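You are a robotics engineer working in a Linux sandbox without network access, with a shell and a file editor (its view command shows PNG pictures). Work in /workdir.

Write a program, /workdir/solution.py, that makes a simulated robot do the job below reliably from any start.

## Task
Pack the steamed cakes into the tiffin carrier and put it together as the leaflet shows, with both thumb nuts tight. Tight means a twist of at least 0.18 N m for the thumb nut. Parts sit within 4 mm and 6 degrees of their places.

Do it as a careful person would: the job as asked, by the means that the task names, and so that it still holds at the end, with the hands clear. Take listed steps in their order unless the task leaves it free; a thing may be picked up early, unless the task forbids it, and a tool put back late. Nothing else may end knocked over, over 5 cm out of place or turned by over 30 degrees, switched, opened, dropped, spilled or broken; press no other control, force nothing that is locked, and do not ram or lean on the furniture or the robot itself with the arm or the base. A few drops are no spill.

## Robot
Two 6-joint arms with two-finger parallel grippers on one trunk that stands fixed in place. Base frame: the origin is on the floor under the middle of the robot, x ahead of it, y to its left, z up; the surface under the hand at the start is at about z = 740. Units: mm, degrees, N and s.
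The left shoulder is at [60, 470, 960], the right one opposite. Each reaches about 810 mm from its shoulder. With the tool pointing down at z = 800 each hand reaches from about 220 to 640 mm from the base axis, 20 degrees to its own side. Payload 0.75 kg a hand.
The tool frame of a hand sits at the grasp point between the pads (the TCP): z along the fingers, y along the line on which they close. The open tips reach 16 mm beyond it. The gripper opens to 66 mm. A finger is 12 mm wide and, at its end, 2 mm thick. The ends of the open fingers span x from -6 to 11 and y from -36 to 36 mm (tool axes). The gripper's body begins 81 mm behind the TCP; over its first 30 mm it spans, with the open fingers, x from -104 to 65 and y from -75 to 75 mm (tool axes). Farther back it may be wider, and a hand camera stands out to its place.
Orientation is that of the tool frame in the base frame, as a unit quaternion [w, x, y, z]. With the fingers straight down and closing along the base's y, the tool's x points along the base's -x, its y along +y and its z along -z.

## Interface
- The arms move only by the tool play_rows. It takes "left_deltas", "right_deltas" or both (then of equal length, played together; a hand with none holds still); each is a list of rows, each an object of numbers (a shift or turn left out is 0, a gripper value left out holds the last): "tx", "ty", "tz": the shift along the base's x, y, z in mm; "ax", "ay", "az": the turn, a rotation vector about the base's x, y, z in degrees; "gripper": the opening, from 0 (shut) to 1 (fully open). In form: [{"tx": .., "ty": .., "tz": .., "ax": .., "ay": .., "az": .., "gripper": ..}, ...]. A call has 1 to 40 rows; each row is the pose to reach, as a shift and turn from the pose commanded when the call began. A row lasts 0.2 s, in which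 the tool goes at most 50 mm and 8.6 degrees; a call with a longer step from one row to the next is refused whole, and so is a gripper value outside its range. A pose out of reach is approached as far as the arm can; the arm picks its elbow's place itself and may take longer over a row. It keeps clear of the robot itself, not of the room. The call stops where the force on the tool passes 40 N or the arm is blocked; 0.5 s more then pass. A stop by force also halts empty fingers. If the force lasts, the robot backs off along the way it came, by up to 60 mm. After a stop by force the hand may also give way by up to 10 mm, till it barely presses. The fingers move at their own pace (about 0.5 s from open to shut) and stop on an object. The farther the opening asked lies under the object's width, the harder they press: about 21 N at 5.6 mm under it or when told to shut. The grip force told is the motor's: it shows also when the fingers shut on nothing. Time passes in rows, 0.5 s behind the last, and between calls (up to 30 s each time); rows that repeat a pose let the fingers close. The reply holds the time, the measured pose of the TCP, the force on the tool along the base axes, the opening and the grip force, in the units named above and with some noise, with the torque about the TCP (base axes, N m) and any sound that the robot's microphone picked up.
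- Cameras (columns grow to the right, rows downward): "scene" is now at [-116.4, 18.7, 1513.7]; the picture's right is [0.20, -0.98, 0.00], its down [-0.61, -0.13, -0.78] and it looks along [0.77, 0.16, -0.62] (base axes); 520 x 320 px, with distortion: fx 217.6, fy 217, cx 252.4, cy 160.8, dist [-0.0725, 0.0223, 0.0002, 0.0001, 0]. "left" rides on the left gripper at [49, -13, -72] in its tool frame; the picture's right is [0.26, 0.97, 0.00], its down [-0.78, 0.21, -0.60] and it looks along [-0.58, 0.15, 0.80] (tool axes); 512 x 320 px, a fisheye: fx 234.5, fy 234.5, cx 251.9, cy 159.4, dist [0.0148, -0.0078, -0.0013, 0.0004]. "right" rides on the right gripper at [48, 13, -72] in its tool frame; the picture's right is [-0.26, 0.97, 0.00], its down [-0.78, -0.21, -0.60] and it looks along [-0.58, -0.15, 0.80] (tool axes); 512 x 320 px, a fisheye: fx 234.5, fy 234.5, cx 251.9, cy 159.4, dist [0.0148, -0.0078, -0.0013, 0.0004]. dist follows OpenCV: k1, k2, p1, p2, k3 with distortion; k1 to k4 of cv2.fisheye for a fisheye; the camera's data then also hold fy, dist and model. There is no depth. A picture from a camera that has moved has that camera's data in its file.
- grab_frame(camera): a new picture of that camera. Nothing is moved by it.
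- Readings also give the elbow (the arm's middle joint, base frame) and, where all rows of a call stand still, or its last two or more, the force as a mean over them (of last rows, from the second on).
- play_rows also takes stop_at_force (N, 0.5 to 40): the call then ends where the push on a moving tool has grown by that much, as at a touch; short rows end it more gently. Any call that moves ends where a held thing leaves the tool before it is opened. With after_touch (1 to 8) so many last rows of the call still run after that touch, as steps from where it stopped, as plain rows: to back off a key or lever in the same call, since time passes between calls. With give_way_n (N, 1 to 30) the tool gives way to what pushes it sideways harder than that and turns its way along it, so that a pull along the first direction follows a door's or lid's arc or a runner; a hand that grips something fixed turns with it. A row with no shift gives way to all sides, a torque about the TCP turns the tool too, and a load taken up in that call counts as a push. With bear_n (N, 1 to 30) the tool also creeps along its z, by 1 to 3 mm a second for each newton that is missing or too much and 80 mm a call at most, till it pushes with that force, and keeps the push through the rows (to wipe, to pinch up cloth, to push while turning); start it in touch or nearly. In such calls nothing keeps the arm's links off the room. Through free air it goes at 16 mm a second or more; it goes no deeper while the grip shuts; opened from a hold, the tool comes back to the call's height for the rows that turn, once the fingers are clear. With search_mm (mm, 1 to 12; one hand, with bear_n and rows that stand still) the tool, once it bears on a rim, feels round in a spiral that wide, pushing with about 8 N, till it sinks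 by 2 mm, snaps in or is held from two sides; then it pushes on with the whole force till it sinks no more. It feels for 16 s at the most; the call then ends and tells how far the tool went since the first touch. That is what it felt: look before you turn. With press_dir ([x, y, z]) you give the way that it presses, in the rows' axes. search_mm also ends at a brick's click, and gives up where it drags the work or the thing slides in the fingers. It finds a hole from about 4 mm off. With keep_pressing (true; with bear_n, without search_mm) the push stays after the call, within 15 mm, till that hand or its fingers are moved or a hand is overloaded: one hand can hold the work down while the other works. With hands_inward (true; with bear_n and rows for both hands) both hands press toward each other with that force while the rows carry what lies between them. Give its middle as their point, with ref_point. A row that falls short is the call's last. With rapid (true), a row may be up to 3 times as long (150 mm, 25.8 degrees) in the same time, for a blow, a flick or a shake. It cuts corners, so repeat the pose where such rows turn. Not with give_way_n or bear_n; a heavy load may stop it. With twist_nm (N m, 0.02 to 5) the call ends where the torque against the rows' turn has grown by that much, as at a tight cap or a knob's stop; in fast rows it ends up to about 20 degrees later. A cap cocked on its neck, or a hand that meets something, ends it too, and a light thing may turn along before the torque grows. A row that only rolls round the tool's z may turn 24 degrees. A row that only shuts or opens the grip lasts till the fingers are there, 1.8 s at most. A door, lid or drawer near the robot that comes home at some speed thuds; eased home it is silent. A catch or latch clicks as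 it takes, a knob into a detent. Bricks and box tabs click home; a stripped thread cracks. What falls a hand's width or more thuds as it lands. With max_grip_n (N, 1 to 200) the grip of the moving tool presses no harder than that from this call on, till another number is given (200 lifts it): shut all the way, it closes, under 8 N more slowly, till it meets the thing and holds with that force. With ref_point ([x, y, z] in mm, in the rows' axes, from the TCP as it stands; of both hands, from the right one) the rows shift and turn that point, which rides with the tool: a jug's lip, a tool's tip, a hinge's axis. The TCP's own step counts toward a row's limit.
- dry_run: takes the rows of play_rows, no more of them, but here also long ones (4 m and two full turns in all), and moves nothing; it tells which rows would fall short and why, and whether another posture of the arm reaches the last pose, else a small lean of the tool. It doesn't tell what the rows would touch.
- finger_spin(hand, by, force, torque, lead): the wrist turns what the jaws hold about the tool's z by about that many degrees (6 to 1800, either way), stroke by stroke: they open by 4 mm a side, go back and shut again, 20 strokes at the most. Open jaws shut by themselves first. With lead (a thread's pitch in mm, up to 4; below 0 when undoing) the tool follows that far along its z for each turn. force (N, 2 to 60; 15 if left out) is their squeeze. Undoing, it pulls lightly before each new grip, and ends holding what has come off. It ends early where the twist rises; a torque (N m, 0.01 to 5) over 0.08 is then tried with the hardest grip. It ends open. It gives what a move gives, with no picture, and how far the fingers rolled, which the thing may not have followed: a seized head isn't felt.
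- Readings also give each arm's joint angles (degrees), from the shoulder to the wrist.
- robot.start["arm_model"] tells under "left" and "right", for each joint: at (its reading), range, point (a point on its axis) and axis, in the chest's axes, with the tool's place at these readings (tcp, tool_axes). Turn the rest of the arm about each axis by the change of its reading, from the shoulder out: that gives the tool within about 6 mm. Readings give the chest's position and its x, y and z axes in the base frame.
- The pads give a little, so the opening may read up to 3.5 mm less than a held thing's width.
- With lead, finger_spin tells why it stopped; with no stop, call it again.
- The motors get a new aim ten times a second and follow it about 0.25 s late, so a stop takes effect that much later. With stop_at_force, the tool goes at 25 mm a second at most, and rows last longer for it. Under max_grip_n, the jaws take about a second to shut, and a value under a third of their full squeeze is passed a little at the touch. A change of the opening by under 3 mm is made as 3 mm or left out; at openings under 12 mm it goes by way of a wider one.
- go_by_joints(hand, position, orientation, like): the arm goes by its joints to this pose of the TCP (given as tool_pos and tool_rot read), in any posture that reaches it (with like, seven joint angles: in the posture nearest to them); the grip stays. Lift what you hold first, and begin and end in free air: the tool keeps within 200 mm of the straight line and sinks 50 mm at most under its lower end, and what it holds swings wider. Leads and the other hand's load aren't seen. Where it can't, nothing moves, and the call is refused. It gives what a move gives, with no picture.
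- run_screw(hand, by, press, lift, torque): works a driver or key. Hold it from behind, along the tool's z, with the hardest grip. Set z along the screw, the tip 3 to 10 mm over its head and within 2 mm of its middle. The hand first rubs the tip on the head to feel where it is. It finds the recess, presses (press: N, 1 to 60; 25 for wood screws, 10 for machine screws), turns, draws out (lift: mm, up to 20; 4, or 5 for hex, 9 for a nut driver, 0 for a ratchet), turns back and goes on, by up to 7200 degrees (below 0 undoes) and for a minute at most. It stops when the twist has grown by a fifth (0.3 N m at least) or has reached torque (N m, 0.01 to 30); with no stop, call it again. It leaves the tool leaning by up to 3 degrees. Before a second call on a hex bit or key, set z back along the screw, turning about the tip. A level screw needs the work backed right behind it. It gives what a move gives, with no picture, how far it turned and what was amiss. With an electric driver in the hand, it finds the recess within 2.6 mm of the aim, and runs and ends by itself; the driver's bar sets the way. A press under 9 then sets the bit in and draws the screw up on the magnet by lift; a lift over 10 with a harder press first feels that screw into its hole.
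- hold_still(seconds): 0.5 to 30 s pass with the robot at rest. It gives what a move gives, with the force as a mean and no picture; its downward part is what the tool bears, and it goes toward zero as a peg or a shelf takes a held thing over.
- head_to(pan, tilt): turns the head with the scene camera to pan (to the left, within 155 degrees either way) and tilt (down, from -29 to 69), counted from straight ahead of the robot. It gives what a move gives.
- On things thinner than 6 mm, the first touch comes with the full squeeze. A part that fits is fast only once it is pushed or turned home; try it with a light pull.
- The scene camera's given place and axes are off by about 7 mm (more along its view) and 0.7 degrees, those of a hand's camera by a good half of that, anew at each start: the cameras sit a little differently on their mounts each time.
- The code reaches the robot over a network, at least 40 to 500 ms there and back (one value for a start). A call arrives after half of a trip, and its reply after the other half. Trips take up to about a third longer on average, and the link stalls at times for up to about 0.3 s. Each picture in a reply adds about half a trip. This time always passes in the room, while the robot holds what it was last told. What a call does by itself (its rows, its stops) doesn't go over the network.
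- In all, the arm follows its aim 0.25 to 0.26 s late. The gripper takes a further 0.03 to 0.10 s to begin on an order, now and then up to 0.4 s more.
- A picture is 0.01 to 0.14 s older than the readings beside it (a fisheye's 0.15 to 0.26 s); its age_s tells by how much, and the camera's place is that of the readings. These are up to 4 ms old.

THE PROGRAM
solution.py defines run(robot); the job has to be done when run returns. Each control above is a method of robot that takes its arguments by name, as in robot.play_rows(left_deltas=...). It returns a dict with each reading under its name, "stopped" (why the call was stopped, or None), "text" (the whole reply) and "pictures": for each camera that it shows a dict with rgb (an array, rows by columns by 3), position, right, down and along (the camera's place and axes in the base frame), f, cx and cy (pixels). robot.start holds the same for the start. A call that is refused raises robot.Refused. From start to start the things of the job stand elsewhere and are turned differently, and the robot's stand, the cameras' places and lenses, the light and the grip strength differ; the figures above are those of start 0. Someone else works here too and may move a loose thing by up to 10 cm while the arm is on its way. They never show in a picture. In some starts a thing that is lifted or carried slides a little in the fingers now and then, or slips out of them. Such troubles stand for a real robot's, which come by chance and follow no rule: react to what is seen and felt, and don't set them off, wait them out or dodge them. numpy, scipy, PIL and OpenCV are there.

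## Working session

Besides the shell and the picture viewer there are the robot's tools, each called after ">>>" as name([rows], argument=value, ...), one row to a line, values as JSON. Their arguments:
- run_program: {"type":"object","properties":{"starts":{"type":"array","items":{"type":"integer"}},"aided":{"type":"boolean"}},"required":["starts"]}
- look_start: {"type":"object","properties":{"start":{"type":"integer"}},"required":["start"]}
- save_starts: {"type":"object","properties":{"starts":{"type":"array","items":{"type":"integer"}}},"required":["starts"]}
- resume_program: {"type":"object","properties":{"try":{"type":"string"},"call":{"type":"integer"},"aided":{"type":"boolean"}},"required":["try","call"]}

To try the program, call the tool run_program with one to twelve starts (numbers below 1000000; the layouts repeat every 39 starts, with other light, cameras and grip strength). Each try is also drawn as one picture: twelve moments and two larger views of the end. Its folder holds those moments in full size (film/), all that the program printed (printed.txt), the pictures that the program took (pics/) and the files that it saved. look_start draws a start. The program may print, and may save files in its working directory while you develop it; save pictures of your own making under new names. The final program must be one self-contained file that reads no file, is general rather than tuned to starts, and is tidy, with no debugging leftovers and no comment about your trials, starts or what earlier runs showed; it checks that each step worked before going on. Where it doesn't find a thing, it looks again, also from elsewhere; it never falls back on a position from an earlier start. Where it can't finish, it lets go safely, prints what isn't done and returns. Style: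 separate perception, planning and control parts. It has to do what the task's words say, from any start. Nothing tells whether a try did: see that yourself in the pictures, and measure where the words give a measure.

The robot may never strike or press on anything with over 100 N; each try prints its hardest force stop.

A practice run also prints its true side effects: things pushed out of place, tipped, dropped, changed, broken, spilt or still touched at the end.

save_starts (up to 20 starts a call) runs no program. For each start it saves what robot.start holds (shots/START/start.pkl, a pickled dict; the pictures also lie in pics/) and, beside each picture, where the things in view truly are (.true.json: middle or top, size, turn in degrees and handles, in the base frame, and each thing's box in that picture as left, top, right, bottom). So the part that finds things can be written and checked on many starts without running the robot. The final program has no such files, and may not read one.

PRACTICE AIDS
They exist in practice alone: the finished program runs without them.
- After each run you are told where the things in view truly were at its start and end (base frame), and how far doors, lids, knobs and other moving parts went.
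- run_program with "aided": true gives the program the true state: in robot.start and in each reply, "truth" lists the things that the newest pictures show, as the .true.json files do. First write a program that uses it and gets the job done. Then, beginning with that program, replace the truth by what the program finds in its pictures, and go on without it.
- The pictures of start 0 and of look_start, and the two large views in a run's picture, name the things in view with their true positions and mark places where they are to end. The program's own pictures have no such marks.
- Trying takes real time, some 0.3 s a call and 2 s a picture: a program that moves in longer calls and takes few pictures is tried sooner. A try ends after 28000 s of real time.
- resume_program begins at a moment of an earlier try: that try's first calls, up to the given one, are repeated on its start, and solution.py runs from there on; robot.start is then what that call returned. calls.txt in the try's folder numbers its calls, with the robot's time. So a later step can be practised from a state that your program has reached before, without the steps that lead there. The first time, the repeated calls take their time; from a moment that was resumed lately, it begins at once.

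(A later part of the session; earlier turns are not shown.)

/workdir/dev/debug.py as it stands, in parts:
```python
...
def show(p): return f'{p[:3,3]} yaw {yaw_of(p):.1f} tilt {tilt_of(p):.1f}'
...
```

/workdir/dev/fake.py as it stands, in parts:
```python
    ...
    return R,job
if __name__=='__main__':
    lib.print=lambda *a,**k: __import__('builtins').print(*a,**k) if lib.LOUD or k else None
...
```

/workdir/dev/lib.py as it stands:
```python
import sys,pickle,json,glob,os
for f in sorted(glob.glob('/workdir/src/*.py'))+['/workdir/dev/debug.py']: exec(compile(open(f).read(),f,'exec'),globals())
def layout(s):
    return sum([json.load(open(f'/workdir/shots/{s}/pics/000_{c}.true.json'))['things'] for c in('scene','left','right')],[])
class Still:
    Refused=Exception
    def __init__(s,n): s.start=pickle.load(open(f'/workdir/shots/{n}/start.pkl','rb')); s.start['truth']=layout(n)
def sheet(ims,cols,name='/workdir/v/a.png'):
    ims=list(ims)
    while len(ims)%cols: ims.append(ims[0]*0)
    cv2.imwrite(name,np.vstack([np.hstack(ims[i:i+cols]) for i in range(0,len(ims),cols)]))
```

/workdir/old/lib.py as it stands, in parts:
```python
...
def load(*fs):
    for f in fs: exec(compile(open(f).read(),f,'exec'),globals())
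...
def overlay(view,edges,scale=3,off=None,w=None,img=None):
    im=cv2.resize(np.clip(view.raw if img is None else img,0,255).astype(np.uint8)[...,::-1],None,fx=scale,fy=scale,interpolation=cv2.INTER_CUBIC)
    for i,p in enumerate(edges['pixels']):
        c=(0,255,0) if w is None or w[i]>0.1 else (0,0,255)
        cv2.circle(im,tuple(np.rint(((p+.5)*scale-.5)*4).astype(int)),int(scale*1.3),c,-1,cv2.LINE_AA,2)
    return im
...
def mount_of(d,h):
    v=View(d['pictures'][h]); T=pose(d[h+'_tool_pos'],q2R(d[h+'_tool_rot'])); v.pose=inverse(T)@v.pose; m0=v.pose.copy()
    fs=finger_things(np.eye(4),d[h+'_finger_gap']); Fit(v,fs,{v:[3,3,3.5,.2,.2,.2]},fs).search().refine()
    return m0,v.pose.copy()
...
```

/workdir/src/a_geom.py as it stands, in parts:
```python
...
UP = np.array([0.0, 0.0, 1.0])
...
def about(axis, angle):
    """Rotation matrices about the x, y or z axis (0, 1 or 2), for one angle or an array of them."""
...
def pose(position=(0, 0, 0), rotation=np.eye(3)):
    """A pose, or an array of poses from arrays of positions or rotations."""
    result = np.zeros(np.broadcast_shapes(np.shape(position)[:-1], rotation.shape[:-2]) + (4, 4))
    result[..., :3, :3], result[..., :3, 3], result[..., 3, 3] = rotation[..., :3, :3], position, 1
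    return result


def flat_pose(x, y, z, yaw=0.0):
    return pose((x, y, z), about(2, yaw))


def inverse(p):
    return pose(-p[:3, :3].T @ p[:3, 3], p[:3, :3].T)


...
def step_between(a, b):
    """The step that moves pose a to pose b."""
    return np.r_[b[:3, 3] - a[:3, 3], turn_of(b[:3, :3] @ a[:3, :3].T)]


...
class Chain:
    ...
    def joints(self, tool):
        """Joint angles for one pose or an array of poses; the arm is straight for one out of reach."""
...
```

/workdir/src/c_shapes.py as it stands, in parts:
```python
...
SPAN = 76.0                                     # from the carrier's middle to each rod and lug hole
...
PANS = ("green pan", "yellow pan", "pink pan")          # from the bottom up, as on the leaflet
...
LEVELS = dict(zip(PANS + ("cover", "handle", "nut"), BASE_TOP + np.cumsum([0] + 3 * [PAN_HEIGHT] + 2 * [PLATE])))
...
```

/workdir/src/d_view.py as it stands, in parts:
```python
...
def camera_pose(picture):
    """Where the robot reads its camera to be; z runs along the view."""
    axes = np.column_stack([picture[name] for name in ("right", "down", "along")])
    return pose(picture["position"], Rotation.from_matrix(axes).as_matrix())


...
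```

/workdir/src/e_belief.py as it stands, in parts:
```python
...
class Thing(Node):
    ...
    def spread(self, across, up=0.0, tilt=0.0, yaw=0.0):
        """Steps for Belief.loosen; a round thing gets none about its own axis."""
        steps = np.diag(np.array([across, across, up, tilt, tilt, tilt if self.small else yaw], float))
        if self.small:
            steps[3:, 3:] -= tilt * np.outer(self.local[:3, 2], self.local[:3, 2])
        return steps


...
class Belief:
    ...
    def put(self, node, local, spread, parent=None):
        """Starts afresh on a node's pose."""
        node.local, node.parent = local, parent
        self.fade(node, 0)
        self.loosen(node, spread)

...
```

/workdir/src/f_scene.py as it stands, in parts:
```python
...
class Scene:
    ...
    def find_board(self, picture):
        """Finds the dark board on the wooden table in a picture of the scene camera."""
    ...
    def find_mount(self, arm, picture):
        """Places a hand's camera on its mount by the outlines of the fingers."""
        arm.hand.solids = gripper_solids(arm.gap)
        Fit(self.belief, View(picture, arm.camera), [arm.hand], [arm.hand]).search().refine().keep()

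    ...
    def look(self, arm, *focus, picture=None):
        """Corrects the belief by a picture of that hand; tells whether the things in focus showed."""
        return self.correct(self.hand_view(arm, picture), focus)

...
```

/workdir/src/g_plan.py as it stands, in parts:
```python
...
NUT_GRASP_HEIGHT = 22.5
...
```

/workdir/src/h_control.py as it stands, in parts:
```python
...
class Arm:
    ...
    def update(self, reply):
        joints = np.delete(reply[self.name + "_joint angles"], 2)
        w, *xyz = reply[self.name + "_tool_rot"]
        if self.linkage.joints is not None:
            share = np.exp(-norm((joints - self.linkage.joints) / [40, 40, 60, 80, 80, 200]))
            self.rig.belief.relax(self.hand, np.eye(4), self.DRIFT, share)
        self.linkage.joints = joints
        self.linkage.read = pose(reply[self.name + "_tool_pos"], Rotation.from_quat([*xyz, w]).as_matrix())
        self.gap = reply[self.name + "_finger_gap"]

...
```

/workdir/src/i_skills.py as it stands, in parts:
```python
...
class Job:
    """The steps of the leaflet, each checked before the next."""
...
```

```bash
cd /workdir; cat dev/debug.py | head -120; cat dev/rp.py dev/replay.py dev/rs.sh dev/mkck.py dev/full.py; ls dev
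```

```text
# ---------------- dev only ----------------
import pickle, time
np.set_printoptions(linewidth=220,suppress=True,precision=1)
KIND=lambda n:n.replace('tiffin ','').replace('steamed ','').replace('carrying ','').replace('thumb ','').replace('black work ','')
DRAW=True; LOUD=False; LOGF=None
def log(*a):
    if LOGF: print(*a,file=LOGF,flush=True)
    elif LOUD: print(*a)
class Tap:
    """records calls"""
    def __init__(s,robot): s._r=robot; s.start=robot.start; s.Refused=robot.Refused; s.log=[]; s.reply={}; s.n=0; s.truth=robot.start.get('truth'); s.t=0
    def __getattr__(s,k):
        if k.startswith('__'): raise AttributeError(k)
        f=getattr(s._r,k)
        def g(**a):
            r=f(**a); s.n+=1; s.truth=r.get('truth') or s.truth; s.t=r.get('time_s',s.t)
            s.log.append((k,a,{x:({c:{y:w for y,w in p.items() if y!='rgb'} for c,p in v.items()} if x=='pictures' else v) for x,v in r.items()}))
            if k!='grab_frame': s.reply=r
            if k=='grab_frame': s.log[-1][2]['jpg']=cv2.imencode('.png',r['pictures'][a['camera']]['rgb'])[1]
            if r.get('stopped'): log(f'  [{s.n}] stopped:',r['stopped'])
            for l in r.get('text','').split('\n'):
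                if l.startswith('heard'): log(f'  [{s.n}] SOUND',l)
            return r
        return g
    def save(s): pickle.dump(dict(start=s.start,log=s.log),open('log.pkl','wb'))
def overlay(view,things,scale=2):
    im=cv2.resize(np.clip(view.raw,0,255).astype(np.uint8)[...,::-1],None,fx=scale,fy=scale,interpolation=cv2.INTER_CUBIC)
    e=visible_edges(view,things,[t for t in things if t.kind!='table']); off,cl=match_edges(view,e,2)
    for p,o,c in zip(e['pixels'],off,cl):
        cv2.circle(im,tuple(np.rint(((p+.5)*scale-.5)*4).astype(int)),int(scale*1.6),(0,255,0) if c>.25 and abs(o)<1.3 else (0,0,255),-1,cv2.LINE_AA,2)
    return im
def show(p): return f'{p[:3,3]} yaw {yaw_of(p):.1f} tilt {tilt_of(p):.1f}'
def middle(t): return apply(t.pose,[0,0,(SKINS[t.kind][:,2].max())/2]) if t.kind in SKINS else t.place
def versus(t,truth):
    c=[x for x in truth or [] if KIND(x['name'])==t.kind]
    if not c: return ''
    x=min(c,key=lambda x:norm(middle(t)-x['centre']))
    return f"true{np.round(middle(t)-x['centre']).astype(int)} tilt {tilt_of(t.pose):.0f}/{x.get('tilt',0)}"+('' if t.small else f" dyaw {wrap(yaw_of(t.pose)-x['yaw'],180):.0f}")
_hv=Scene.hand_view
def hand_view(self,*a): self.last=_hv(self,*a); return self.last
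Scene.hand_view=hand_view
_look=Scene.correct
def look(self,view,focus):
    t0=time.process_time(); had=self.things; r=_look(self,view,focus); R=self.rig.robot; n=R.n
    if DRAW: cv2.imwrite(f'o{n:04d}.jpg',overlay(self.last,self.things),[1,85])
    bad=[(t.kind,int(c),round(float(s),2)) for t,(c,s) in self.seen.items() if 12<c<1e9 and s<.45 and t not in focus]
    log(f'  [{n}] t={R.t:.0f} look {time.process_time()-t0:.1f}s',*[f'{t.kind} {self.seen[t][0]:.0f} {self.seen[t][1]:.2f} {versus(t,R.truth)};' for t in focus if t in self.seen],'BAD '+str(bad) if bad else '')
    for t in self.things:
        if t not in had or self.seen.get(t,(0,))[0]>1e9: log('     FOUND',t.kind,show(t.pose),versus(t,R.truth))
    return r
Scene.correct=look
HIST=[]
SHORT=lambda t:''.join(w[0] for w in t.kind.split()) if ' ' in t.kind else t.kind[:3]
def wrapm(cls,name,after=None,before=None):
    f=getattr(cls,name)
    def g(self,*a,**k):
        if before: before(self,*a,**k)
        t0=time.process_time(); r=f(self,*a,**k)
        if after: after(self,r,time.process_time()-t0,*a,**k)
        return r
    setattr(cls,name,g)
def _tr(self,r,dt,thing,seat=None,keep_out=None):
    if r is None: log('  PLAN none',thing.kind); return
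    at=steady_pose(thing)@r.grasp; to=r.goal@(r.grasp if r.arm.held or not thing.small else Hands.unspun(r.grasp))
    log(f'  PLAN {thing.kind} {show(thing.pose)} {r.arm.name} {"held" if r.arm.held else "pick"} -> {"seat" if r.seat else "park"} {show(r.goal)} cost {r.cost:.1f} lean {180-tilt_of(at):.0f}>{180-tilt_of(to):.0f} ({dt:.1f}s)')
    if r.arm.held and (not r.seat or r.cost>8): HIST.append(f'{SHORT(thing)}{"" if r.seat else "/"+r.arm.name[0]}:{r.cost:.0f}')
wrapm(Planner,'transfer',_tr)
def _si(self,r,dt,fixed):
    d=step_between(self.scene.frame.pose,r[0]); reach=norm(apply(r[0],[(s*SPAN,0,0) for s in SIDES])[:,:2]-self.fitter.chain.shoulder[:2],axis=1)
    log(f'  SITE {show(r[0])} move {d[[0,1,5]]} reach {reach} blockers {[t.kind for t in r[1]]} ({dt:.1f}s)')
    if not r[1]: HIST.append(f'haul({d[0]:.0f},{d[1]:.0f},{d[5]:.0f})' if d.any() and norm(d)>1 else f'reach{reach.max():.0f}')
wrapm(Planner,'site',_si)
wrapm(Hands,'thread',lambda self,r,dt,arm,*a: log('   THREADED'))
def _ns(self,r,dt,angle,step,twist):
    if r[1] or r[2] or step<10: log(f'   STROKE {r[0]:.0f} stop {r[1]} aside {r[2]} twist {twist:.2f} q6 {self.arm.linkage.joints[5]}',[(x['centre'][2],x['yaw']) for x in self.hands.rig.robot.truth or [] if 'nut' in x['name'] and x['centre'][2]>900])
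wrapm(Nutting,'stroke',_ns)
wrapm(Nutting,'watch',lambda self,r,dt,*a: log(f'     nut {self.nut.local[:3,3]-self.seat.local[:3,3]} in tool {apply(inverse(self.arm.pose),self.nut.place+9.5*UP)} frame {show(self.scene.frame.pose)}'))
wrapm(Arm,'settle',lambda self,r,dt,target,*a,**k: log('   settled',step_between(target,self.pose)))

def _sr(self,r,dt,thing,seat): log(f'   SITS {thing.kind} off {thing.local[:3,3]-seat.local[:3,3]} tilt {tilt_of(thing.local):.1f}',versus(thing,self.rig.robot.truth))
wrapm(Job,'check_seat',_sr)
def _tk(self,r,dt,arm,thing,grasp,opening): log(f'   TAKE {thing.kind} {r} gap {arm.gap}')
wrapm(Hands,'take',_tk)
def _ch(self,r,dt,arm,*o):
    t=arm.held; log(f'     in hand {t.local[:3,3]} axis {t.local[:3,2]*57.3} gap {arm.gap}'+(f' rel {show(inverse(self.scene.frame.pose)@t.pose)} F {self.rig.robot.reply.get(arm.name+"_ft_force")}' if o else ''))
wrapm(Hands,'check_hold',_ch)
from replay import *
class Stop(BaseException): pass
class Again:
    class Refused(Exception): pass
    def __init__(s,run,upto,n=0):
        d=pickle.load(open(f'/workdir/runs/{run}/log.pkl','rb')); s.start=d['start']; s.L=d['log']; s.n=n; s.upto=upto; s.t=0; s.truth=s.start.get('truth'); s.reply={}
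    def __getattr__(s,k):
        if k.startswith('__'): raise AttributeError(k)
        def g(**a):
            if s.n>=s.upto: s.asked=(k,a); raise Stop
            kk,aa,r=s.L[s.n]
            if kk!=k and os.environ.get('LAX'):
                if kk=='grab_frame': return {**s.reply,'stopped':None}
                while s.L[s.n][0]!=k:
                    s.reply=s.L[s.n][2]; s.n+=1
                    for arm in s.job.rig.arms: arm.update(s.reply)
                kk,aa,r=s.L[s.n]
            if kk!=k: print('DIVERGED at',s.n+1,k,kk); raise Stop
            s.n+=1; s.truth=r.get('truth') or s.truth; s.t=r.get('time_s',s.t); r=dict(r)
            if k=='grab_frame': r['pictures']={a['camera']:pic(s.L[s.n-1])}
            else: s.reply=r
            return r
        return g
def rerun(run,upto,ck=0):
    R=Again(run,upto,ck); job=R.job=Job(R); first=0
    if ck:
        c=pickle.load(open(f'/workdir/runs/{run}/ck{ck}.pkl','rb')); restore(job,c['state']); first=c['step']
    try:
        for i,(w,f) in enumerate(job.steps()):
            if i>=first: log('==',w); f()
    except Stop: pass
    return job,R
from lib import *
exec(open('/workdir/dev/full.py').read().split('def run(robot)')[0],globals())
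class Rob:
    Refused=Exception; n=0; t=0; truth=None
def load(run,ck,logrun=None):
    c=pickle.load(open(f'../runs/{run}/ck{ck}.pkl','rb')); R=Rob(); R.start=c['start']; job=Job(R); restore(job,c['state'])
    L=pickle.load(open(f'../runs/{logrun or run}/log.pkl','rb'))['log']
    return job,(L if logrun else L[ck:])
def pic(entry):
    k,a,r=entry; p=dict(r['pictures'][a['camera']]); p['rgb']=cv2.imdecode(r['jpg'],1); return p
#!/bin/bash
# rs.sh run_dir call [experiment.py] : builds a solution that resumes from a checkpoint
cd /workdir; python3 -c "
import base64,zlib
print('RESUME='+repr(base64.b64encode(zlib.compress(open('runs/$1/ck$2.pkl','rb').read()))))" > /tmp/resume.py
dev/mk.sh dev/debug.py /tmp/resume.py dev/full.py $3
from rp import *
import re
src=open('/workdir/dev/full.py').read(); exec(src[src.index('def snapshot'):src.index('def restore')])
run_,upto,ck=sys.argv[1],int(sys.argv[2]),int(sys.argv[3])
job,R=rerun(run_,upto,ck)
c=pickle.load(open(f'/workdir/runs/{run_}/ck{ck}.pkl','rb'))
c['n']=upto; c['state']=snapshot(job)
pickle.dump(c,open(f'/workdir/runs/{run_}/ck{upto}.pkl','wb')); print(R.asked[0],[t.kind for t in job.scene.missing])
Job.TIME_LIMIT=2200
_run=run
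RESUME=globals().get('RESUME')
def snapshot(job):
    b=job.rig.belief; ix=lambda n:None if n is None else b.nodes.index(n)
    return dict(saved=b.saved(),parents=[ix(n.parent) for n in b.nodes],found=[(t.found,t.failures,t.rests,t.askew) for t in job.scene.stock],fitted=[ix(t) for t in job.fitted],gains=job.scene.gains,
      arms=[(a.aim,ix(a.held),a.told_mount,a.linkage.joints,a.linkage.read,a.gap,a.chain.shoulder) for a in job.rig.arms])
def restore(job,d):
    b=job.rig.belief; nd=lambda i:None if i is None else b.nodes[i]
    b.restore(d['saved']); job.fitted=[nd(i) for i in d['fitted']]; job.scene.gains=d['gains']
    for n,p in zip(b.nodes,d['parents']): n.parent=nd(p)
    for t,f in zip(job.scene.stock,d['found']): t.found,t.failures,t.rests,t.askew=(*f,[],False)[:4]
    for a,x in zip(job.rig.arms,d['arms']): a.aim,h,a.told_mount,a.linkage.joints,a.linkage.read,a.gap,_=x; a.held=nd(h)
def run(robot):
    global LOGF
    import traceback,builtins,base64,zlib
    LOGF=open('log.txt','w'); R=Tap(robot); t0=time.time(); ck=None
    if RESUME:
        ck=pickle.loads(zlib.decompress(base64.b64decode(RESUME))); R.n=ck['n']; R.t=R.start['time_s']
        R.start={**ck['start'],**{k:v for k,v in R.start.items() if k!='pictures'}}
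    def both(*a):
        log('PRINT',*a); builtins.print(*[str(x)[:150] for x in a])
        if str(a[0]).startswith('Stopped'): log(traceback.format_exc())
    globals()['print']=lambda *a,**k: builtins.print(*a,**k) if k else both(*a)
    st=Job.steps
    def mark(job,i):
        s={k:v for k,v in R.start.items() if k not in('truth','text')}; s['pictures']={c:{y:w for y,w in p.items() if y!='rgb'} for c,p in s['pictures'].items()}
        pickle.dump(dict(n=R.n,step=i,start=s,state=snapshot(job)),open(f'ck{R.n}.pkl','wb'))
    def steps(self):
        globals()['MARK2']=lambda job:mark(job,99)
        if ck: restore(self,ck['state'])
        if ck and 'experiment' in globals(): yield 'experiment',lambda:experiment(self,R); return
        for i,(w,f) in enumerate(st(self)):
            if not ck or i>=ck['step']: yield w,(lambda i=i,w=w,f=f:(log(f'== {w} [{R.n}] t={R.t:.0f}'),globals().update(MARK=lambda:mark(self,i)),mark(self,i),f()))
    Job.steps=steps
    for cls,name in((Hands,'fit'),(Nutting,'__enter__')): wrapm(cls,name,before=lambda self,*a,name=name,**k:(log(f'  -- {name} [{R.n}]'),globals().get('MARK',int)()))
    try: _run(R)
    except Exception: print(traceback.format_exc()[-900:])
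    finally: R.save(); print(f'robot {R.t:.0f}s real {time.time()-t0:.0f}s cpu {time.process_time():.0f}s calls {R.n}',*HIST)
ba.py
base.py
colours.json
colours_new.json
debug.py
e1.py
e2.py
eq.py
fake.py
fitfinger.py
fitfinger2.py
full.py
jr.py
kin.py
lay.py
learncol.py
lg.sh
lib.py
map.py
mk.sh
mkck.py
mont.py
o0000.jpg
o0034.jpg
o0038.jpg
o0043.jpg
o0375.jpg
om.py
poses005.pkl
replay.py
rg.sh
rp.py
rs.sh
sag.py
sag2.py
sag3.py
shapes0.py
t1.py
t10.py
t11.py
t12.py
t13.py
t14.py
t15.py
t16.py
t17.py
t18.py
t19.py
t2.py
t20.py
t21.py
t22.py
t23.py
t24.py
t25.py
t26.py
t27.py
t28.py
t29.py
t3.py
t30.py
t31.py
t32.py
t33.py
t34.py
t35.py
t36.py
t37.py
t38.py
t4.py
t5.py
t6.py
t7.py
t8.py
t9.py
thr.sh
tq.py
tr.py
two.sh
up.py
x1.py
x2.py
x3.py
x4.py
x5.py
x6.py
x7.py
x8.py
x9.py
```

```bash
cd /workdir/dev; cat > t40.py <<'E'
# perception-only replay of 033_start1029's ending
from lib import *
import lib
lib.DRAW=False; lib.LOUD=True
D='/workdir/runs/033_start1029/pics'
def getpic(n):
    f=glob.glob(f'{D}/{n:03d}_*.png')[0]; p=json.load(open(f[:-4]+'.json')); p['rgb']=cv2.imread(f)[...,::-1].copy(); return f.split('_')[-1][:-4],p
R=Still(1029); R.n=0; R.t=0; R.truth=None
job=Job(R); sc=job.scene; b=job.rig.belief; L=job.rig.left
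sc.find_board(R.start['pictures']['scene'])
for arm in job.rig.arms: sc.find_mount(arm,R.start['pictures'][arm.name])
for arm in job.rig.arms: sc.look(arm,picture=R.start['pictures'][arm.name])
def goto(n,gap=None):
    name,p=getpic(n); arm=L if name=='left' else job.rig.right
    at=camera_pose(p)@inverse(arm.told_mount); q=arm.chain.joints(at); x=Rotation.from_matrix(at[:3,:3]).as_quat()
    arm.update({name+'_joint angles':np.insert(q,2,0),name+'_tool_pos':at[:3,3],name+'_tool_rot':[x[3],*x[:3]],name+'_finger_gap':gap or arm.gap}); R.n=n
    return arm,p
for n in (3,6,8,11,13,16,18,21,23,26,28):
    arm,p=goto(n); sc.look(arm,picture=p)
print('frame',show(sc.frame.pose),'board',show(sc.board.pose), L.linkage.local)
fr=sc.frame; T={t.kind:t for t in sc.stock}; nuts=sc.stock[-2:]
b.put(fr,flat_pose(477,240,749,-102),fr.spread(5,yaw=4))
for k in PANS+('cover','handle'):
    b.put(T[k],pose(LEVELS[k]*UP),T[k].spread(1,.6,1,.6),fr); T[k].found=True
for t in sc.stock:
    if t.family=='cake': b.put(t,pose((0,0,20)),np.zeros(6),fr); t.found=False
b.put(nuts[0],pose((-SPAN,0,LEVELS['nut'])),nuts[0].spread(.5,1),fr); nuts[0].found=True
b.put(nuts[1],pose((0,0,-100)),np.zeros(6),fr); nuts[1].found=False
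ims=[]
def see(n,gap,*focus,draw=True):
    arm,p=goto(n,gap); sc.look(arm,*focus,picture=p)
    print('    frame',show(fr.pose),'err',L.linkage.local,'hand',step_between(np.eye(4),L.hand.local),{t.kind:(int(c),round(float(s),2)) for t,(c,s) in sc.seen.items() if 0<c<1e9})
    if draw:
        im=overlay(sc.last,sc.things,1); cv2.putText(im,str(n),(5,20),0,0.7,(0,255,255),2); ims.append(im)
if __name__=='__main__':
    for n in (427,429,452,473,495,517,538,543): see(n,33,fr,draw=n>530)
    for n,g in ((548,46),(550,46),(559,46),(561,46),(564,46),(566,46),(568,46),(570,46),(574,25),(576,25),(581,33),(583,46),(586,46),(592,25),(594,25),(599,33),(602,46),(609,25),(612,25),(617,33),(619,46),(624,25)): see(n,g,draw=n in(561,564,594,599,619,624))
    b.put(nuts[1],pose((0,0,NUT_GRASP_HEIGHT),about(0,180)),nuts[1].spread(1.2,1.2,2,2),L.hand); nuts[1].found=True
    for n in (626,628,630,636): see(n,25,fr,nuts[1])
    sheet(ims,3)
E
OMP_NUM_THREADS=1 python3 t40.py
```

```text
  [0] t=0 look 4.1s 
     FOUND frame [502.  187.5 749. ] yaw -89.4 tilt 0.0 
     FOUND cover [327.8 -14.1 749. ] yaw -93.5 tilt 0.0 
     FOUND pink pan [346.  404.4 749. ] yaw -159.3 tilt 0.0 
     FOUND handle [389.4 186.2 749. ] yaw -89.3 tilt 0.0 
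     FOUND green cake [ 473.9 -236.3  755.1] yaw 148.8 tilt 19.6 
     FOUND brown cake [ 447.2 -155.   749. ] yaw 0.0 tilt 0.0 
     FOUND pink cake [ 306.4 -165.1  749. ] yaw -0.0 tilt 0.0 
     FOUND nut [332.7 148.1 749. ] yaw 0.0 tilt 0.0 
     FOUND nut [520.   36.4 761.6] yaw -90.5 tilt 87.3 
  [0] t=0 look 0.3s 
  [3] t=0 look 1.3s 
     FOUND green pan [556.6 429.8 749. ] yaw -95.7 tilt 0.0 
     FOUND green cake [315.  606.7 753.8] yaw 58.5 tilt 23.5 
     FOUND brown cake [544.1 597.  749. ] yaw 0.0 tilt 0.0 
  [6] t=0 look 0.4s 
  [8] t=0 look 0.7s BAD [('nut', 22, 0.0)]
     FOUND yellow pan [527.1 -31.6 749. ] yaw -90.0 tilt 0.0 
  [11] t=0 look 0.2s 
  [13] t=0 look 0.5s BAD [('green cake', 49, 0.37), ('pink cake', 62, 0.37), ('nut', 27, 0.15)]
     FOUND nut [331.9 162.7 749. ] yaw 0.0 tilt 0.0 
  [16] t=0 look 0.4s BAD [('green cake', 50, 0.36)]
  [18] t=0 look 0.3s BAD [('nut', 16, 0.19)]
  [21] t=0 look 0.3s 
  [23] t=0 look 0.3s BAD [('nut', 28, 0.0)]
  [26] t=0 look 0.2s 
  [28] t=0 look 0.4s 
     FOUND pink cake [477.3 616.8 749. ] yaw 0.0 tilt 0.0 
frame [500.5 185.6 749. ] yaw -90.2 tilt 0.0 board [445.7 185.5 749. ] yaw -90.3 tilt 0.0 [ 0.3 -0.4  0.3 -0.3 -0.7 -5.7]Traceback (most recent call last):
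  File "/workdir/dev/t40.py", line 36, in <module>
    for n in (427,429,452,473,495,517,538,543): see(n,33,fr,draw=n>530)
                                                ~~~^^^^^^^^^^^^^^^^^^^^
  File "/workdir/dev/t40.py", line 31, in see
    arm,p=goto(n,gap); sc.look(arm,*focus,picture=p)
                       ~~~~~~~^^^^^^^^^^^^^^^^^^^^^^
  File "/workdir/src/f_scene.py", line 259, in look
    return self.correct(self.hand_view(arm, picture), focus)
           ~~~~~~~~~~~~^^^^^^^^^^^^^^^^^^^^^^^^^^^^^^^^^^^^^
  File "/workdir/dev/debug.py", line 46, in look
    t0=time.process_time(); had=self.things; r=_look(self,view,focus); R=self.rig.robot; n=R.n
                                               ~~~~~^^^^^^^^^^^^^^^^^
  File "/workdir/src/f_scene.py", line 271, in correct
    self.track(view, thing, focus)
    ~~~~~~~~~~^^^^^^^^^^^^^^^^^^^^
  File "/workdir/src/f_scene.py", line 355, in track
    fit = fit.refine(slack=4) if thing.held and thing.family == "cake" else fit.search().refine()
                                                                            ~~~~~~~~~~^^
  File "/workdir/src/e_belief.py", line 185, in search
    edges = visible_edges(self.view, self.things, self.chosen)
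  File "/workdir/src/d_view.py", line 145, in visible_edges
    index, at = things.index(thing), thing.pose
                ~~~~~~~~~~~~^^^^^^^
ValueError: <lib.Thing object at 0x7fb7c1effe50> is not in list
```

```bash
cd /workdir/dev; sed -i 's/fr); t.found=False/fr); t.found=True/; s/b.put(nuts\[1\],pose((0,0,-100)),np.zeros(6),fr); nuts\[1\].found=False/b.put(nuts[1],pose((0,0,30)),np.zeros(6),fr); nuts[1].found=True/' t40.py
sed -i 's/b.put(t,pose((0,0,20)),np.zeros(6),fr); t.found=True/b.put(t,pose((0,0,4)),np.zeros(6),T["green pan"]); t.found=True/; s/b.put(nuts\[1\],pose((0,0,30)),np.zeros(6),fr)/b.put(nuts[1],pose((0,0,6)),np.zeros(6),T["green pan"])/' t40.py
OMP_NUM_THREADS=1 python3 t40.py | tail -72
```

```text
  [26] t=0 look 0.2s 
  [28] t=0 look 0.4s 
     FOUND pink cake [477.3 616.8 749. ] yaw 0.0 tilt 0.0 
frame [500.5 185.6 749. ] yaw -90.2 tilt 0.0 board [445.7 185.5 749. ] yaw -90.3 tilt 0.0 [ 0.3 -0.4  0.3 -0.3 -0.7 -5.7]
  [427] t=0 look 0.3s frame 739 0.50 ; 
    frame [499.4 245.9 749. ] yaw -92.3 tilt 0.0 err [ 0.3 -0.4  0.3 -0.3 -0.8 -5.7] hand [-0.1  0.9 -0.  -0.1 -0.1 -0. ] {'board': (134, 0.84), 'frame': (739, 0.5)}
  [429] t=0 look 0.3s frame 904 0.55 ; 
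    frame [500.5 246.3 749. ] yaw -91.0 tilt 0.0 err [ 0.3 -0.4  0.4 -0.3 -0.8 -5.7] hand [-0.   0.8  0.  -0.1 -0.1  0. ] {'board': (92, 1.0), 'frame': (904, 0.55)}
  [452] t=0 look 0.3s frame 873 0.64 ; 
    frame [501.  246.8 749. ] yaw -90.5 tilt 0.0 err [ 0.3 -0.4  0.3 -0.3 -0.8 -5.8] hand [ 0.6  0.8  0.1 -0.1 -0.   0.1] {'board': (132, 0.97), 'frame': (873, 0.64)}
  [473] t=0 look 0.3s frame 875 0.63 ; 
    frame [501.4 247.  749. ] yaw -90.5 tilt 0.0 err [ 0.3 -0.4  0.3 -0.3 -0.8 -5.8] hand [ 0.6  0.8  0.1 -0.1 -0.1  0.1] {'board': (134, 0.99), 'frame': (875, 0.63)}
  [495] t=0 look 0.3s frame 832 0.62 ; 
    frame [501.6 247.2 749. ] yaw -90.5 tilt 0.0 err [ 0.3 -0.4  0.3 -0.3 -0.8 -5.8] hand [ 0.6  0.8  0.1 -0.1 -0.   0.1] {'board': (133, 0.99), 'frame': (832, 0.62)}
  [517] t=0 look 0.3s frame 845 0.58 ; 
    frame [501.6 247.3 749. ] yaw -90.3 tilt 0.0 err [ 0.3 -0.4  0.3 -0.2 -0.8 -5.8] hand [ 0.6  0.8  0.1 -0.1 -0.1  0.1] {'board': (134, 0.99), 'frame': (845, 0.58)}
  [538] t=0 look 0.3s frame 841 0.63 ; 
    frame [501.7 247.5 749. ] yaw -90.1 tilt 0.0 err [ 0.3 -0.4  0.3 -0.3 -0.8 -5.8] hand [ 0.5  0.8  0.  -0.1 -0.   0.1] {'board': (134, 0.99), 'frame': (841, 0.63)}
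  [543] t=0 look 0.3s frame 914 0.62 ; 
    frame [501.4 247.9 749. ] yaw -90.0 tilt 0.0 err [ 0.3 -0.4  0.3 -0.2 -0.8 -5.8] hand [ 0.1  0.2 -0.1 -0.1 -0.   0. ] {'board': (93, 0.98), 'frame': (914, 0.62)}
  [548] t=0 look 0.2s BAD [('green pan', 48, 0.23)]
    frame [502.4 247.7 749. ] yaw -89.7 tilt 0.0 err [ 0.3 -0.4  0.3 -0.3 -0.8 -5.7] hand [-0.6  0.1 -1.   0.1  0.   0.1] {'board': (192, 0.94), 'frame': (80, 0.55), 'green pan': (48, 0.23), 'yellow pan': (12, 0.08)}
  [550] t=0 look 1.2s BAD [('frame', 87, 0.0), ('green pan', 113, 0.05), ('yellow pan', 48, 0.1)]
    frame [502.4 247.6 749. ] yaw -89.7 tilt 0.0 err [ 0.3 -0.4  0.4 -0.3 -0.8 -5.7] hand [-0.6 -0.4 -1.   0.1 -0.   0.1] {'board': (93, 0.86), 'frame': (87, 0.0), 'green pan': (113, 0.05), 'yellow pan': (48, 0.1)}
  [559] t=0 look 0.5s BAD [('frame', 173, 0.05), ('green pan', 61, 0.05)]
    frame [502.7 247.1 749. ] yaw -89.7 tilt 0.0 err [ 0.4 -0.3  0.3 -0.3 -0.8 -5.6] hand [ 1.1  0.7 -0.2 -0.   0.   0.1] {'board': (56, 1.0), 'frame': (173, 0.05), 'green pan': (61, 0.05), 'yellow pan': (1, 0.0)}
  [561] t=0 look 0.6s BAD [('frame', 67, 0.0), ('cover', 144, 0.26), ('green pan', 90, 0.02), ('yellow pan', 82, 0.02), ('pink pan', 31, 0.13), ('handle', 237, 0.13), ('nut', 52, 0.13)]
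    frame [502.7 247.  749. ] yaw -89.7 tilt 0.0 err [ 0.4 -0.3  0.3 -0.2 -0.8 -5.6] hand [ 0.8  0.  -0.4 -0.1  0.1  0. ] {'board': (162, 1.0), 'frame': (67, 0.0), 'cover': (144, 0.26), 'green pan': (90, 0.02), 'yellow pan': (82, 0.02), 'pink pan': (31, 0.13), 'handle': (237, 0.13), 'nut': (52, 0.13)}
  [564] t=0 look 0.7s BAD [('frame', 65, 0.14), ('cover', 125, 0.06), ('green pan', 19, 0.0), ('yellow pan', 44, 0.11), ('pink pan', 94, 0.03), ('handle', 307, 0.29)]
    frame [502.7 247.  749. ] yaw -89.6 tilt 0.0 err [ 0.4 -0.3  0.3 -0.2 -0.8 -5.7] hand [ 0.4  0.  -0.2 -0.   0.1  0.1] {'board': (99, 1.0), 'frame': (65, 0.14), 'cover': (125, 0.06), 'green pan': (19, 0.0), 'yellow pan': (44, 0.11), 'pink pan': (94, 0.03), 'handle': (307, 0.29), 'nut': (2, 0.0)}
  [566] t=0 look 0.7s BAD [('frame', 61, 0.13), ('cover', 160, 0.09), ('green pan', 17, 0.0), ('yellow pan', 35, 0.06), ('pink pan', 62, 0.08), ('handle', 307, 0.29)]
    frame [502.7 247.  749. ] yaw -89.7 tilt 0.0 err [ 0.4 -0.3  0.3 -0.2 -0.8 -5.7] hand [ 0.5  0.  -0.2 -0.   0.1  0.1] {'board': (100, 0.98), 'frame': (61, 0.13), 'cover': (160, 0.09), 'green pan': (17, 0.0), 'yellow pan': (35, 0.06), 'pink pan': (62, 0.08), 'handle': (307, 0.29), 'nut': (12, 0.0)}
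  [568] t=0 look 0.6s BAD [('frame', 60, 0.13), ('cover', 134, 0.11), ('green pan', 20, 0.0), ('yellow pan', 33, 0.09), ('pink pan', 65, 0.06), ('handle', 304, 0.25)]
    frame [502.7 247.  749. ] yaw -89.6 tilt 0.0 err [ 0.4 -0.3  0.3 -0.2 -0.8 -5.7] hand [ 0.4  0.  -0.2 -0.   0.1  0.1] {'board': (100, 0.99), 'frame': (60, 0.13), 'cover': (134, 0.11), 'green pan': (20, 0.0), 'yellow pan': (33, 0.09), 'pink pan': (65, 0.06), 'handle': (304, 0.25), 'nut': (2, 0.0)}
  [570] t=0 look 0.3s BAD [('frame', 105, 0.0), ('green pan', 63, 0.02)]
    frame [502.8 247.  749. ] yaw -89.7 tilt 0.0 err [ 0.4 -0.3  0.3 -0.2 -0.8 -5.7] hand [ 1.2 -0.   0.2 -0.   0.   0. ] {'board': (149, 0.93), 'frame': (105, 0.0), 'green pan': (63, 0.02), 'yellow pan': (4, 0.0)}
  [574] t=0 look 0.1s BAD [('frame', 67, 0.0)]
    frame [502.9 246.9 749. ] yaw -89.7 tilt 0.0 err [ 0.4 -0.3  0.3 -0.2 -0.8 -5.7] hand [ 1.5 -0.   0.1 -0.   0.   0.1] {'board': (143, 1.0), 'frame': (67, 0.0)}
  [576] t=0 look 0.2s BAD [('frame', 139, 0.12), ('green pan', 28, 0.14)]
    frame [503.  246.8 749. ] yaw -89.7 tilt 0.0 err [ 0.4 -0.3  0.2 -0.2 -0.8 -5.7] hand [ 0.3 -0.6 -0.2  0.   0.   0.1] {'board': (148, 0.98), 'frame': (139, 0.12), 'green pan': (28, 0.14)}
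  [581] t=0 look 0.1s BAD [('frame', 144, 0.07), ('green pan', 40, 0.33)]
    frame [502.9 246.8 749. ] yaw -89.7 tilt 0.0 err [ 0.4 -0.3  0.2 -0.2 -0.8 -5.7] hand [ 0.3 -0.6 -0.3  0.   0.1  0.1] {'board': (156, 0.99), 'frame': (144, 0.07), 'green pan': (40, 0.33)}
  [583] t=0 look 0.3s BAD [('frame', 186, 0.08), ('green pan', 82, 0.2)]
    frame [503.  246.9 749. ] yaw -89.7 tilt 0.0 err [ 0.4 -0.3  0.3 -0.2 -0.9 -5.7] hand [ 0.3 -0.5 -0.5 -0.1  0.  -0. ] {'board': (103, 0.96), 'frame': (186, 0.08), 'green pan': (82, 0.2)}
  [586] t=0 look 0.5s BAD [('frame', 91, 0.19)]
    frame [503.1 246.8 749. ] yaw -89.7 tilt 0.0 err [ 0.4 -0.3  0.3 -0.2 -0.9 -5.7] hand [-0.2 -0.5 -0.1 -0.   0.   0.1] {'board': (168, 0.96), 'frame': (91, 0.19)}
  [592] t=0 look 0.4s BAD [('frame', 141, 0.13), ('green pan', 63, 0.44)]
    frame [503.2 245.1 749. ] yaw -89.7 tilt 0.0 err [ 0.4 -0.3  0.3 -0.2 -0.9 -5.7] hand [ 0.5 -1.3  0.1 -0.   0.   0. ] {'board': (119, 1.0), 'frame': (141, 0.13), 'green pan': (63, 0.44)}
  [594] t=0 look 0.4s BAD [('frame', 143, 0.24), ('cover', 31, 0.13), ('yellow pan', 70, 0.43), ('pink pan', 64, 0.2)]
    frame [503.7 245.1 749. ] yaw -89.7 tilt 0.0 err [ 0.4 -0.3  0.3 -0.2 -0.9 -5.8] hand [ 0.7 -0.  -0.2 -0.2  0.1  0.1] {'board': (116, 1.0), 'frame': (143, 0.24), 'cover': (31, 0.13), 'green pan': (69, 0.59), 'yellow pan': (70, 0.43), 'pink pan': (64, 0.2), 'handle': (43, 0.58)}
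  [599] t=0 look 0.4s BAD [('frame', 213, 0.09), ('cover', 37, 0.3), ('green pan', 74, 0.26), ('pink pan', 58, 0.31), ('handle', 86, 0.17)]
    frame [503.6 244.9 749. ] yaw -89.6 tilt 0.0 err [ 0.4 -0.3  0.3 -0.2 -0.9 -5.8] hand [ 0.7  0.1  0.1 -0.2  0.1  0.1] {'board': (125, 1.0), 'frame': (213, 0.09), 'cover': (37, 0.3), 'green pan': (74, 0.26), 'yellow pan': (78, 0.58), 'pink pan': (58, 0.31), 'handle': (86, 0.17)}
  [602] t=0 look 0.0s 
    frame [503.6 244.9 749. ] yaw -89.6 tilt 0.0 err [ 0.4 -0.3  0.3 -0.2 -0.9 -5.8] hand [ 0.2  0.2 -0.  -0.1  0.1 -0. ] {'board': (104, 1.0)}
  [609] t=0 look 0.0s 
    frame [503.6 245.  749. ] yaw -89.6 tilt 0.0 err [ 0.4 -0.3  0.3 -0.2 -0.9 -5.8] hand [ 0.2  0.1 -0.  -0.1  0.1 -0. ] {'board': (94, 0.94)}
  [612] t=0 look 0.1s BAD [('frame', 37, 0.08)]
    frame [503.7 245.  749. ] yaw -89.6 tilt 0.0 err [ 0.3 -0.3  0.3 -0.2 -0.9 -5.8] hand [-0.2 -0.3 -0.   0.  -0.  -0. ] {'board': (41, 0.98), 'frame': (37, 0.08)}
  [617] t=0 look 0.1s BAD [('frame', 17, 0.06)]
    frame [503.6 245.  749. ] yaw -89.6 tilt 0.0 err [ 0.3 -0.3  0.3 -0.2 -0.9 -5.8] hand [-0.1 -0.1  0.   0.  -0.  -0.1] {'board': (53, 1.0), 'frame': (17, 0.06)}
  [619] t=0 look 0.4s BAD [('board', 346, 0.3), ('frame', 133, 0.14), ('green pan', 127, 0.24), ('yellow pan', 25, 0.08)]
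    frame [503.6 245.  749. ] yaw -89.6 tilt 0.0 err [ 0.3 -0.3  0.3 -0.2 -0.9 -5.8] hand [-0.  -0.1  0.   0.  -0.  -0. ] {'board': (346, 0.3), 'frame': (133, 0.14), 'green pan': (127, 0.24), 'yellow pan': (25, 0.08)}
  [624] t=0 look 0.2s BAD [('frame', 111, 0.04), ('green pan', 37, 0.24)]
    frame [503.7 245.  749. ] yaw -89.6 tilt 0.0 err [ 0.3 -0.3  0.3 -0.2 -0.9 -5.8] hand [ 1.6 -0.1 -0.4 -0.  -0.1 -0.1] {'board': (359, 0.73), 'frame': (111, 0.04), 'green pan': (37, 0.24)}
  [626] t=0 look 0.6s frame 241 0.44 ; nut 59 0.75 ; 
    frame [479.  237.8 749. ] yaw -90.4 tilt 0.0 err [ 0.3 -0.3  0.3 -0.2 -0.9 -5.8] hand [ 0.5  0.7 -0.2 -0.  -0.1 -0. ] {'board': (101, 1.0), 'frame': (241, 0.44), 'nut': (59, 0.75)}
  [628] t=0 look 0.2s frame 243 0.46 ; nut 60 0.82 ; 
    frame [479.2 238.  749. ] yaw -90.2 tilt 0.0 err [ 0.3 -0.3  0.3 -0.2 -0.9 -5.8] hand [ 0.4  0.8 -0.6 -0.1 -0.1 -0.1] {'board': (100, 0.99), 'frame': (243, 0.46), 'nut': (60, 0.82)}
  [630] t=0 look 0.2s frame 221 0.52 ; nut 59 0.80 ; 
    frame [478.7 237.9 749. ] yaw -90.0 tilt 0.0 err [ 0.3 -0.3  0.3 -0.2 -0.9 -5.8] hand [ 0.5  0.5 -0.6 -0.  -0.  -0. ] {'board': (96, 0.99), 'frame': (221, 0.52), 'nut': (59, 0.8)}
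  [636] t=0 look 0.2s frame 220 0.52 ; nut 59 0.69 ; 
    frame [478.5 238.3 749. ] yaw -90.0 tilt 0.0 err [ 0.3 -0.3  0.3 -0.2 -0.9 -5.8] hand [ 0.5  0.5 -0.6  0.   0.  -0.1] {'board': (94, 0.99), 'frame': (220, 0.52), 'nut': (59, 0.69)}
```

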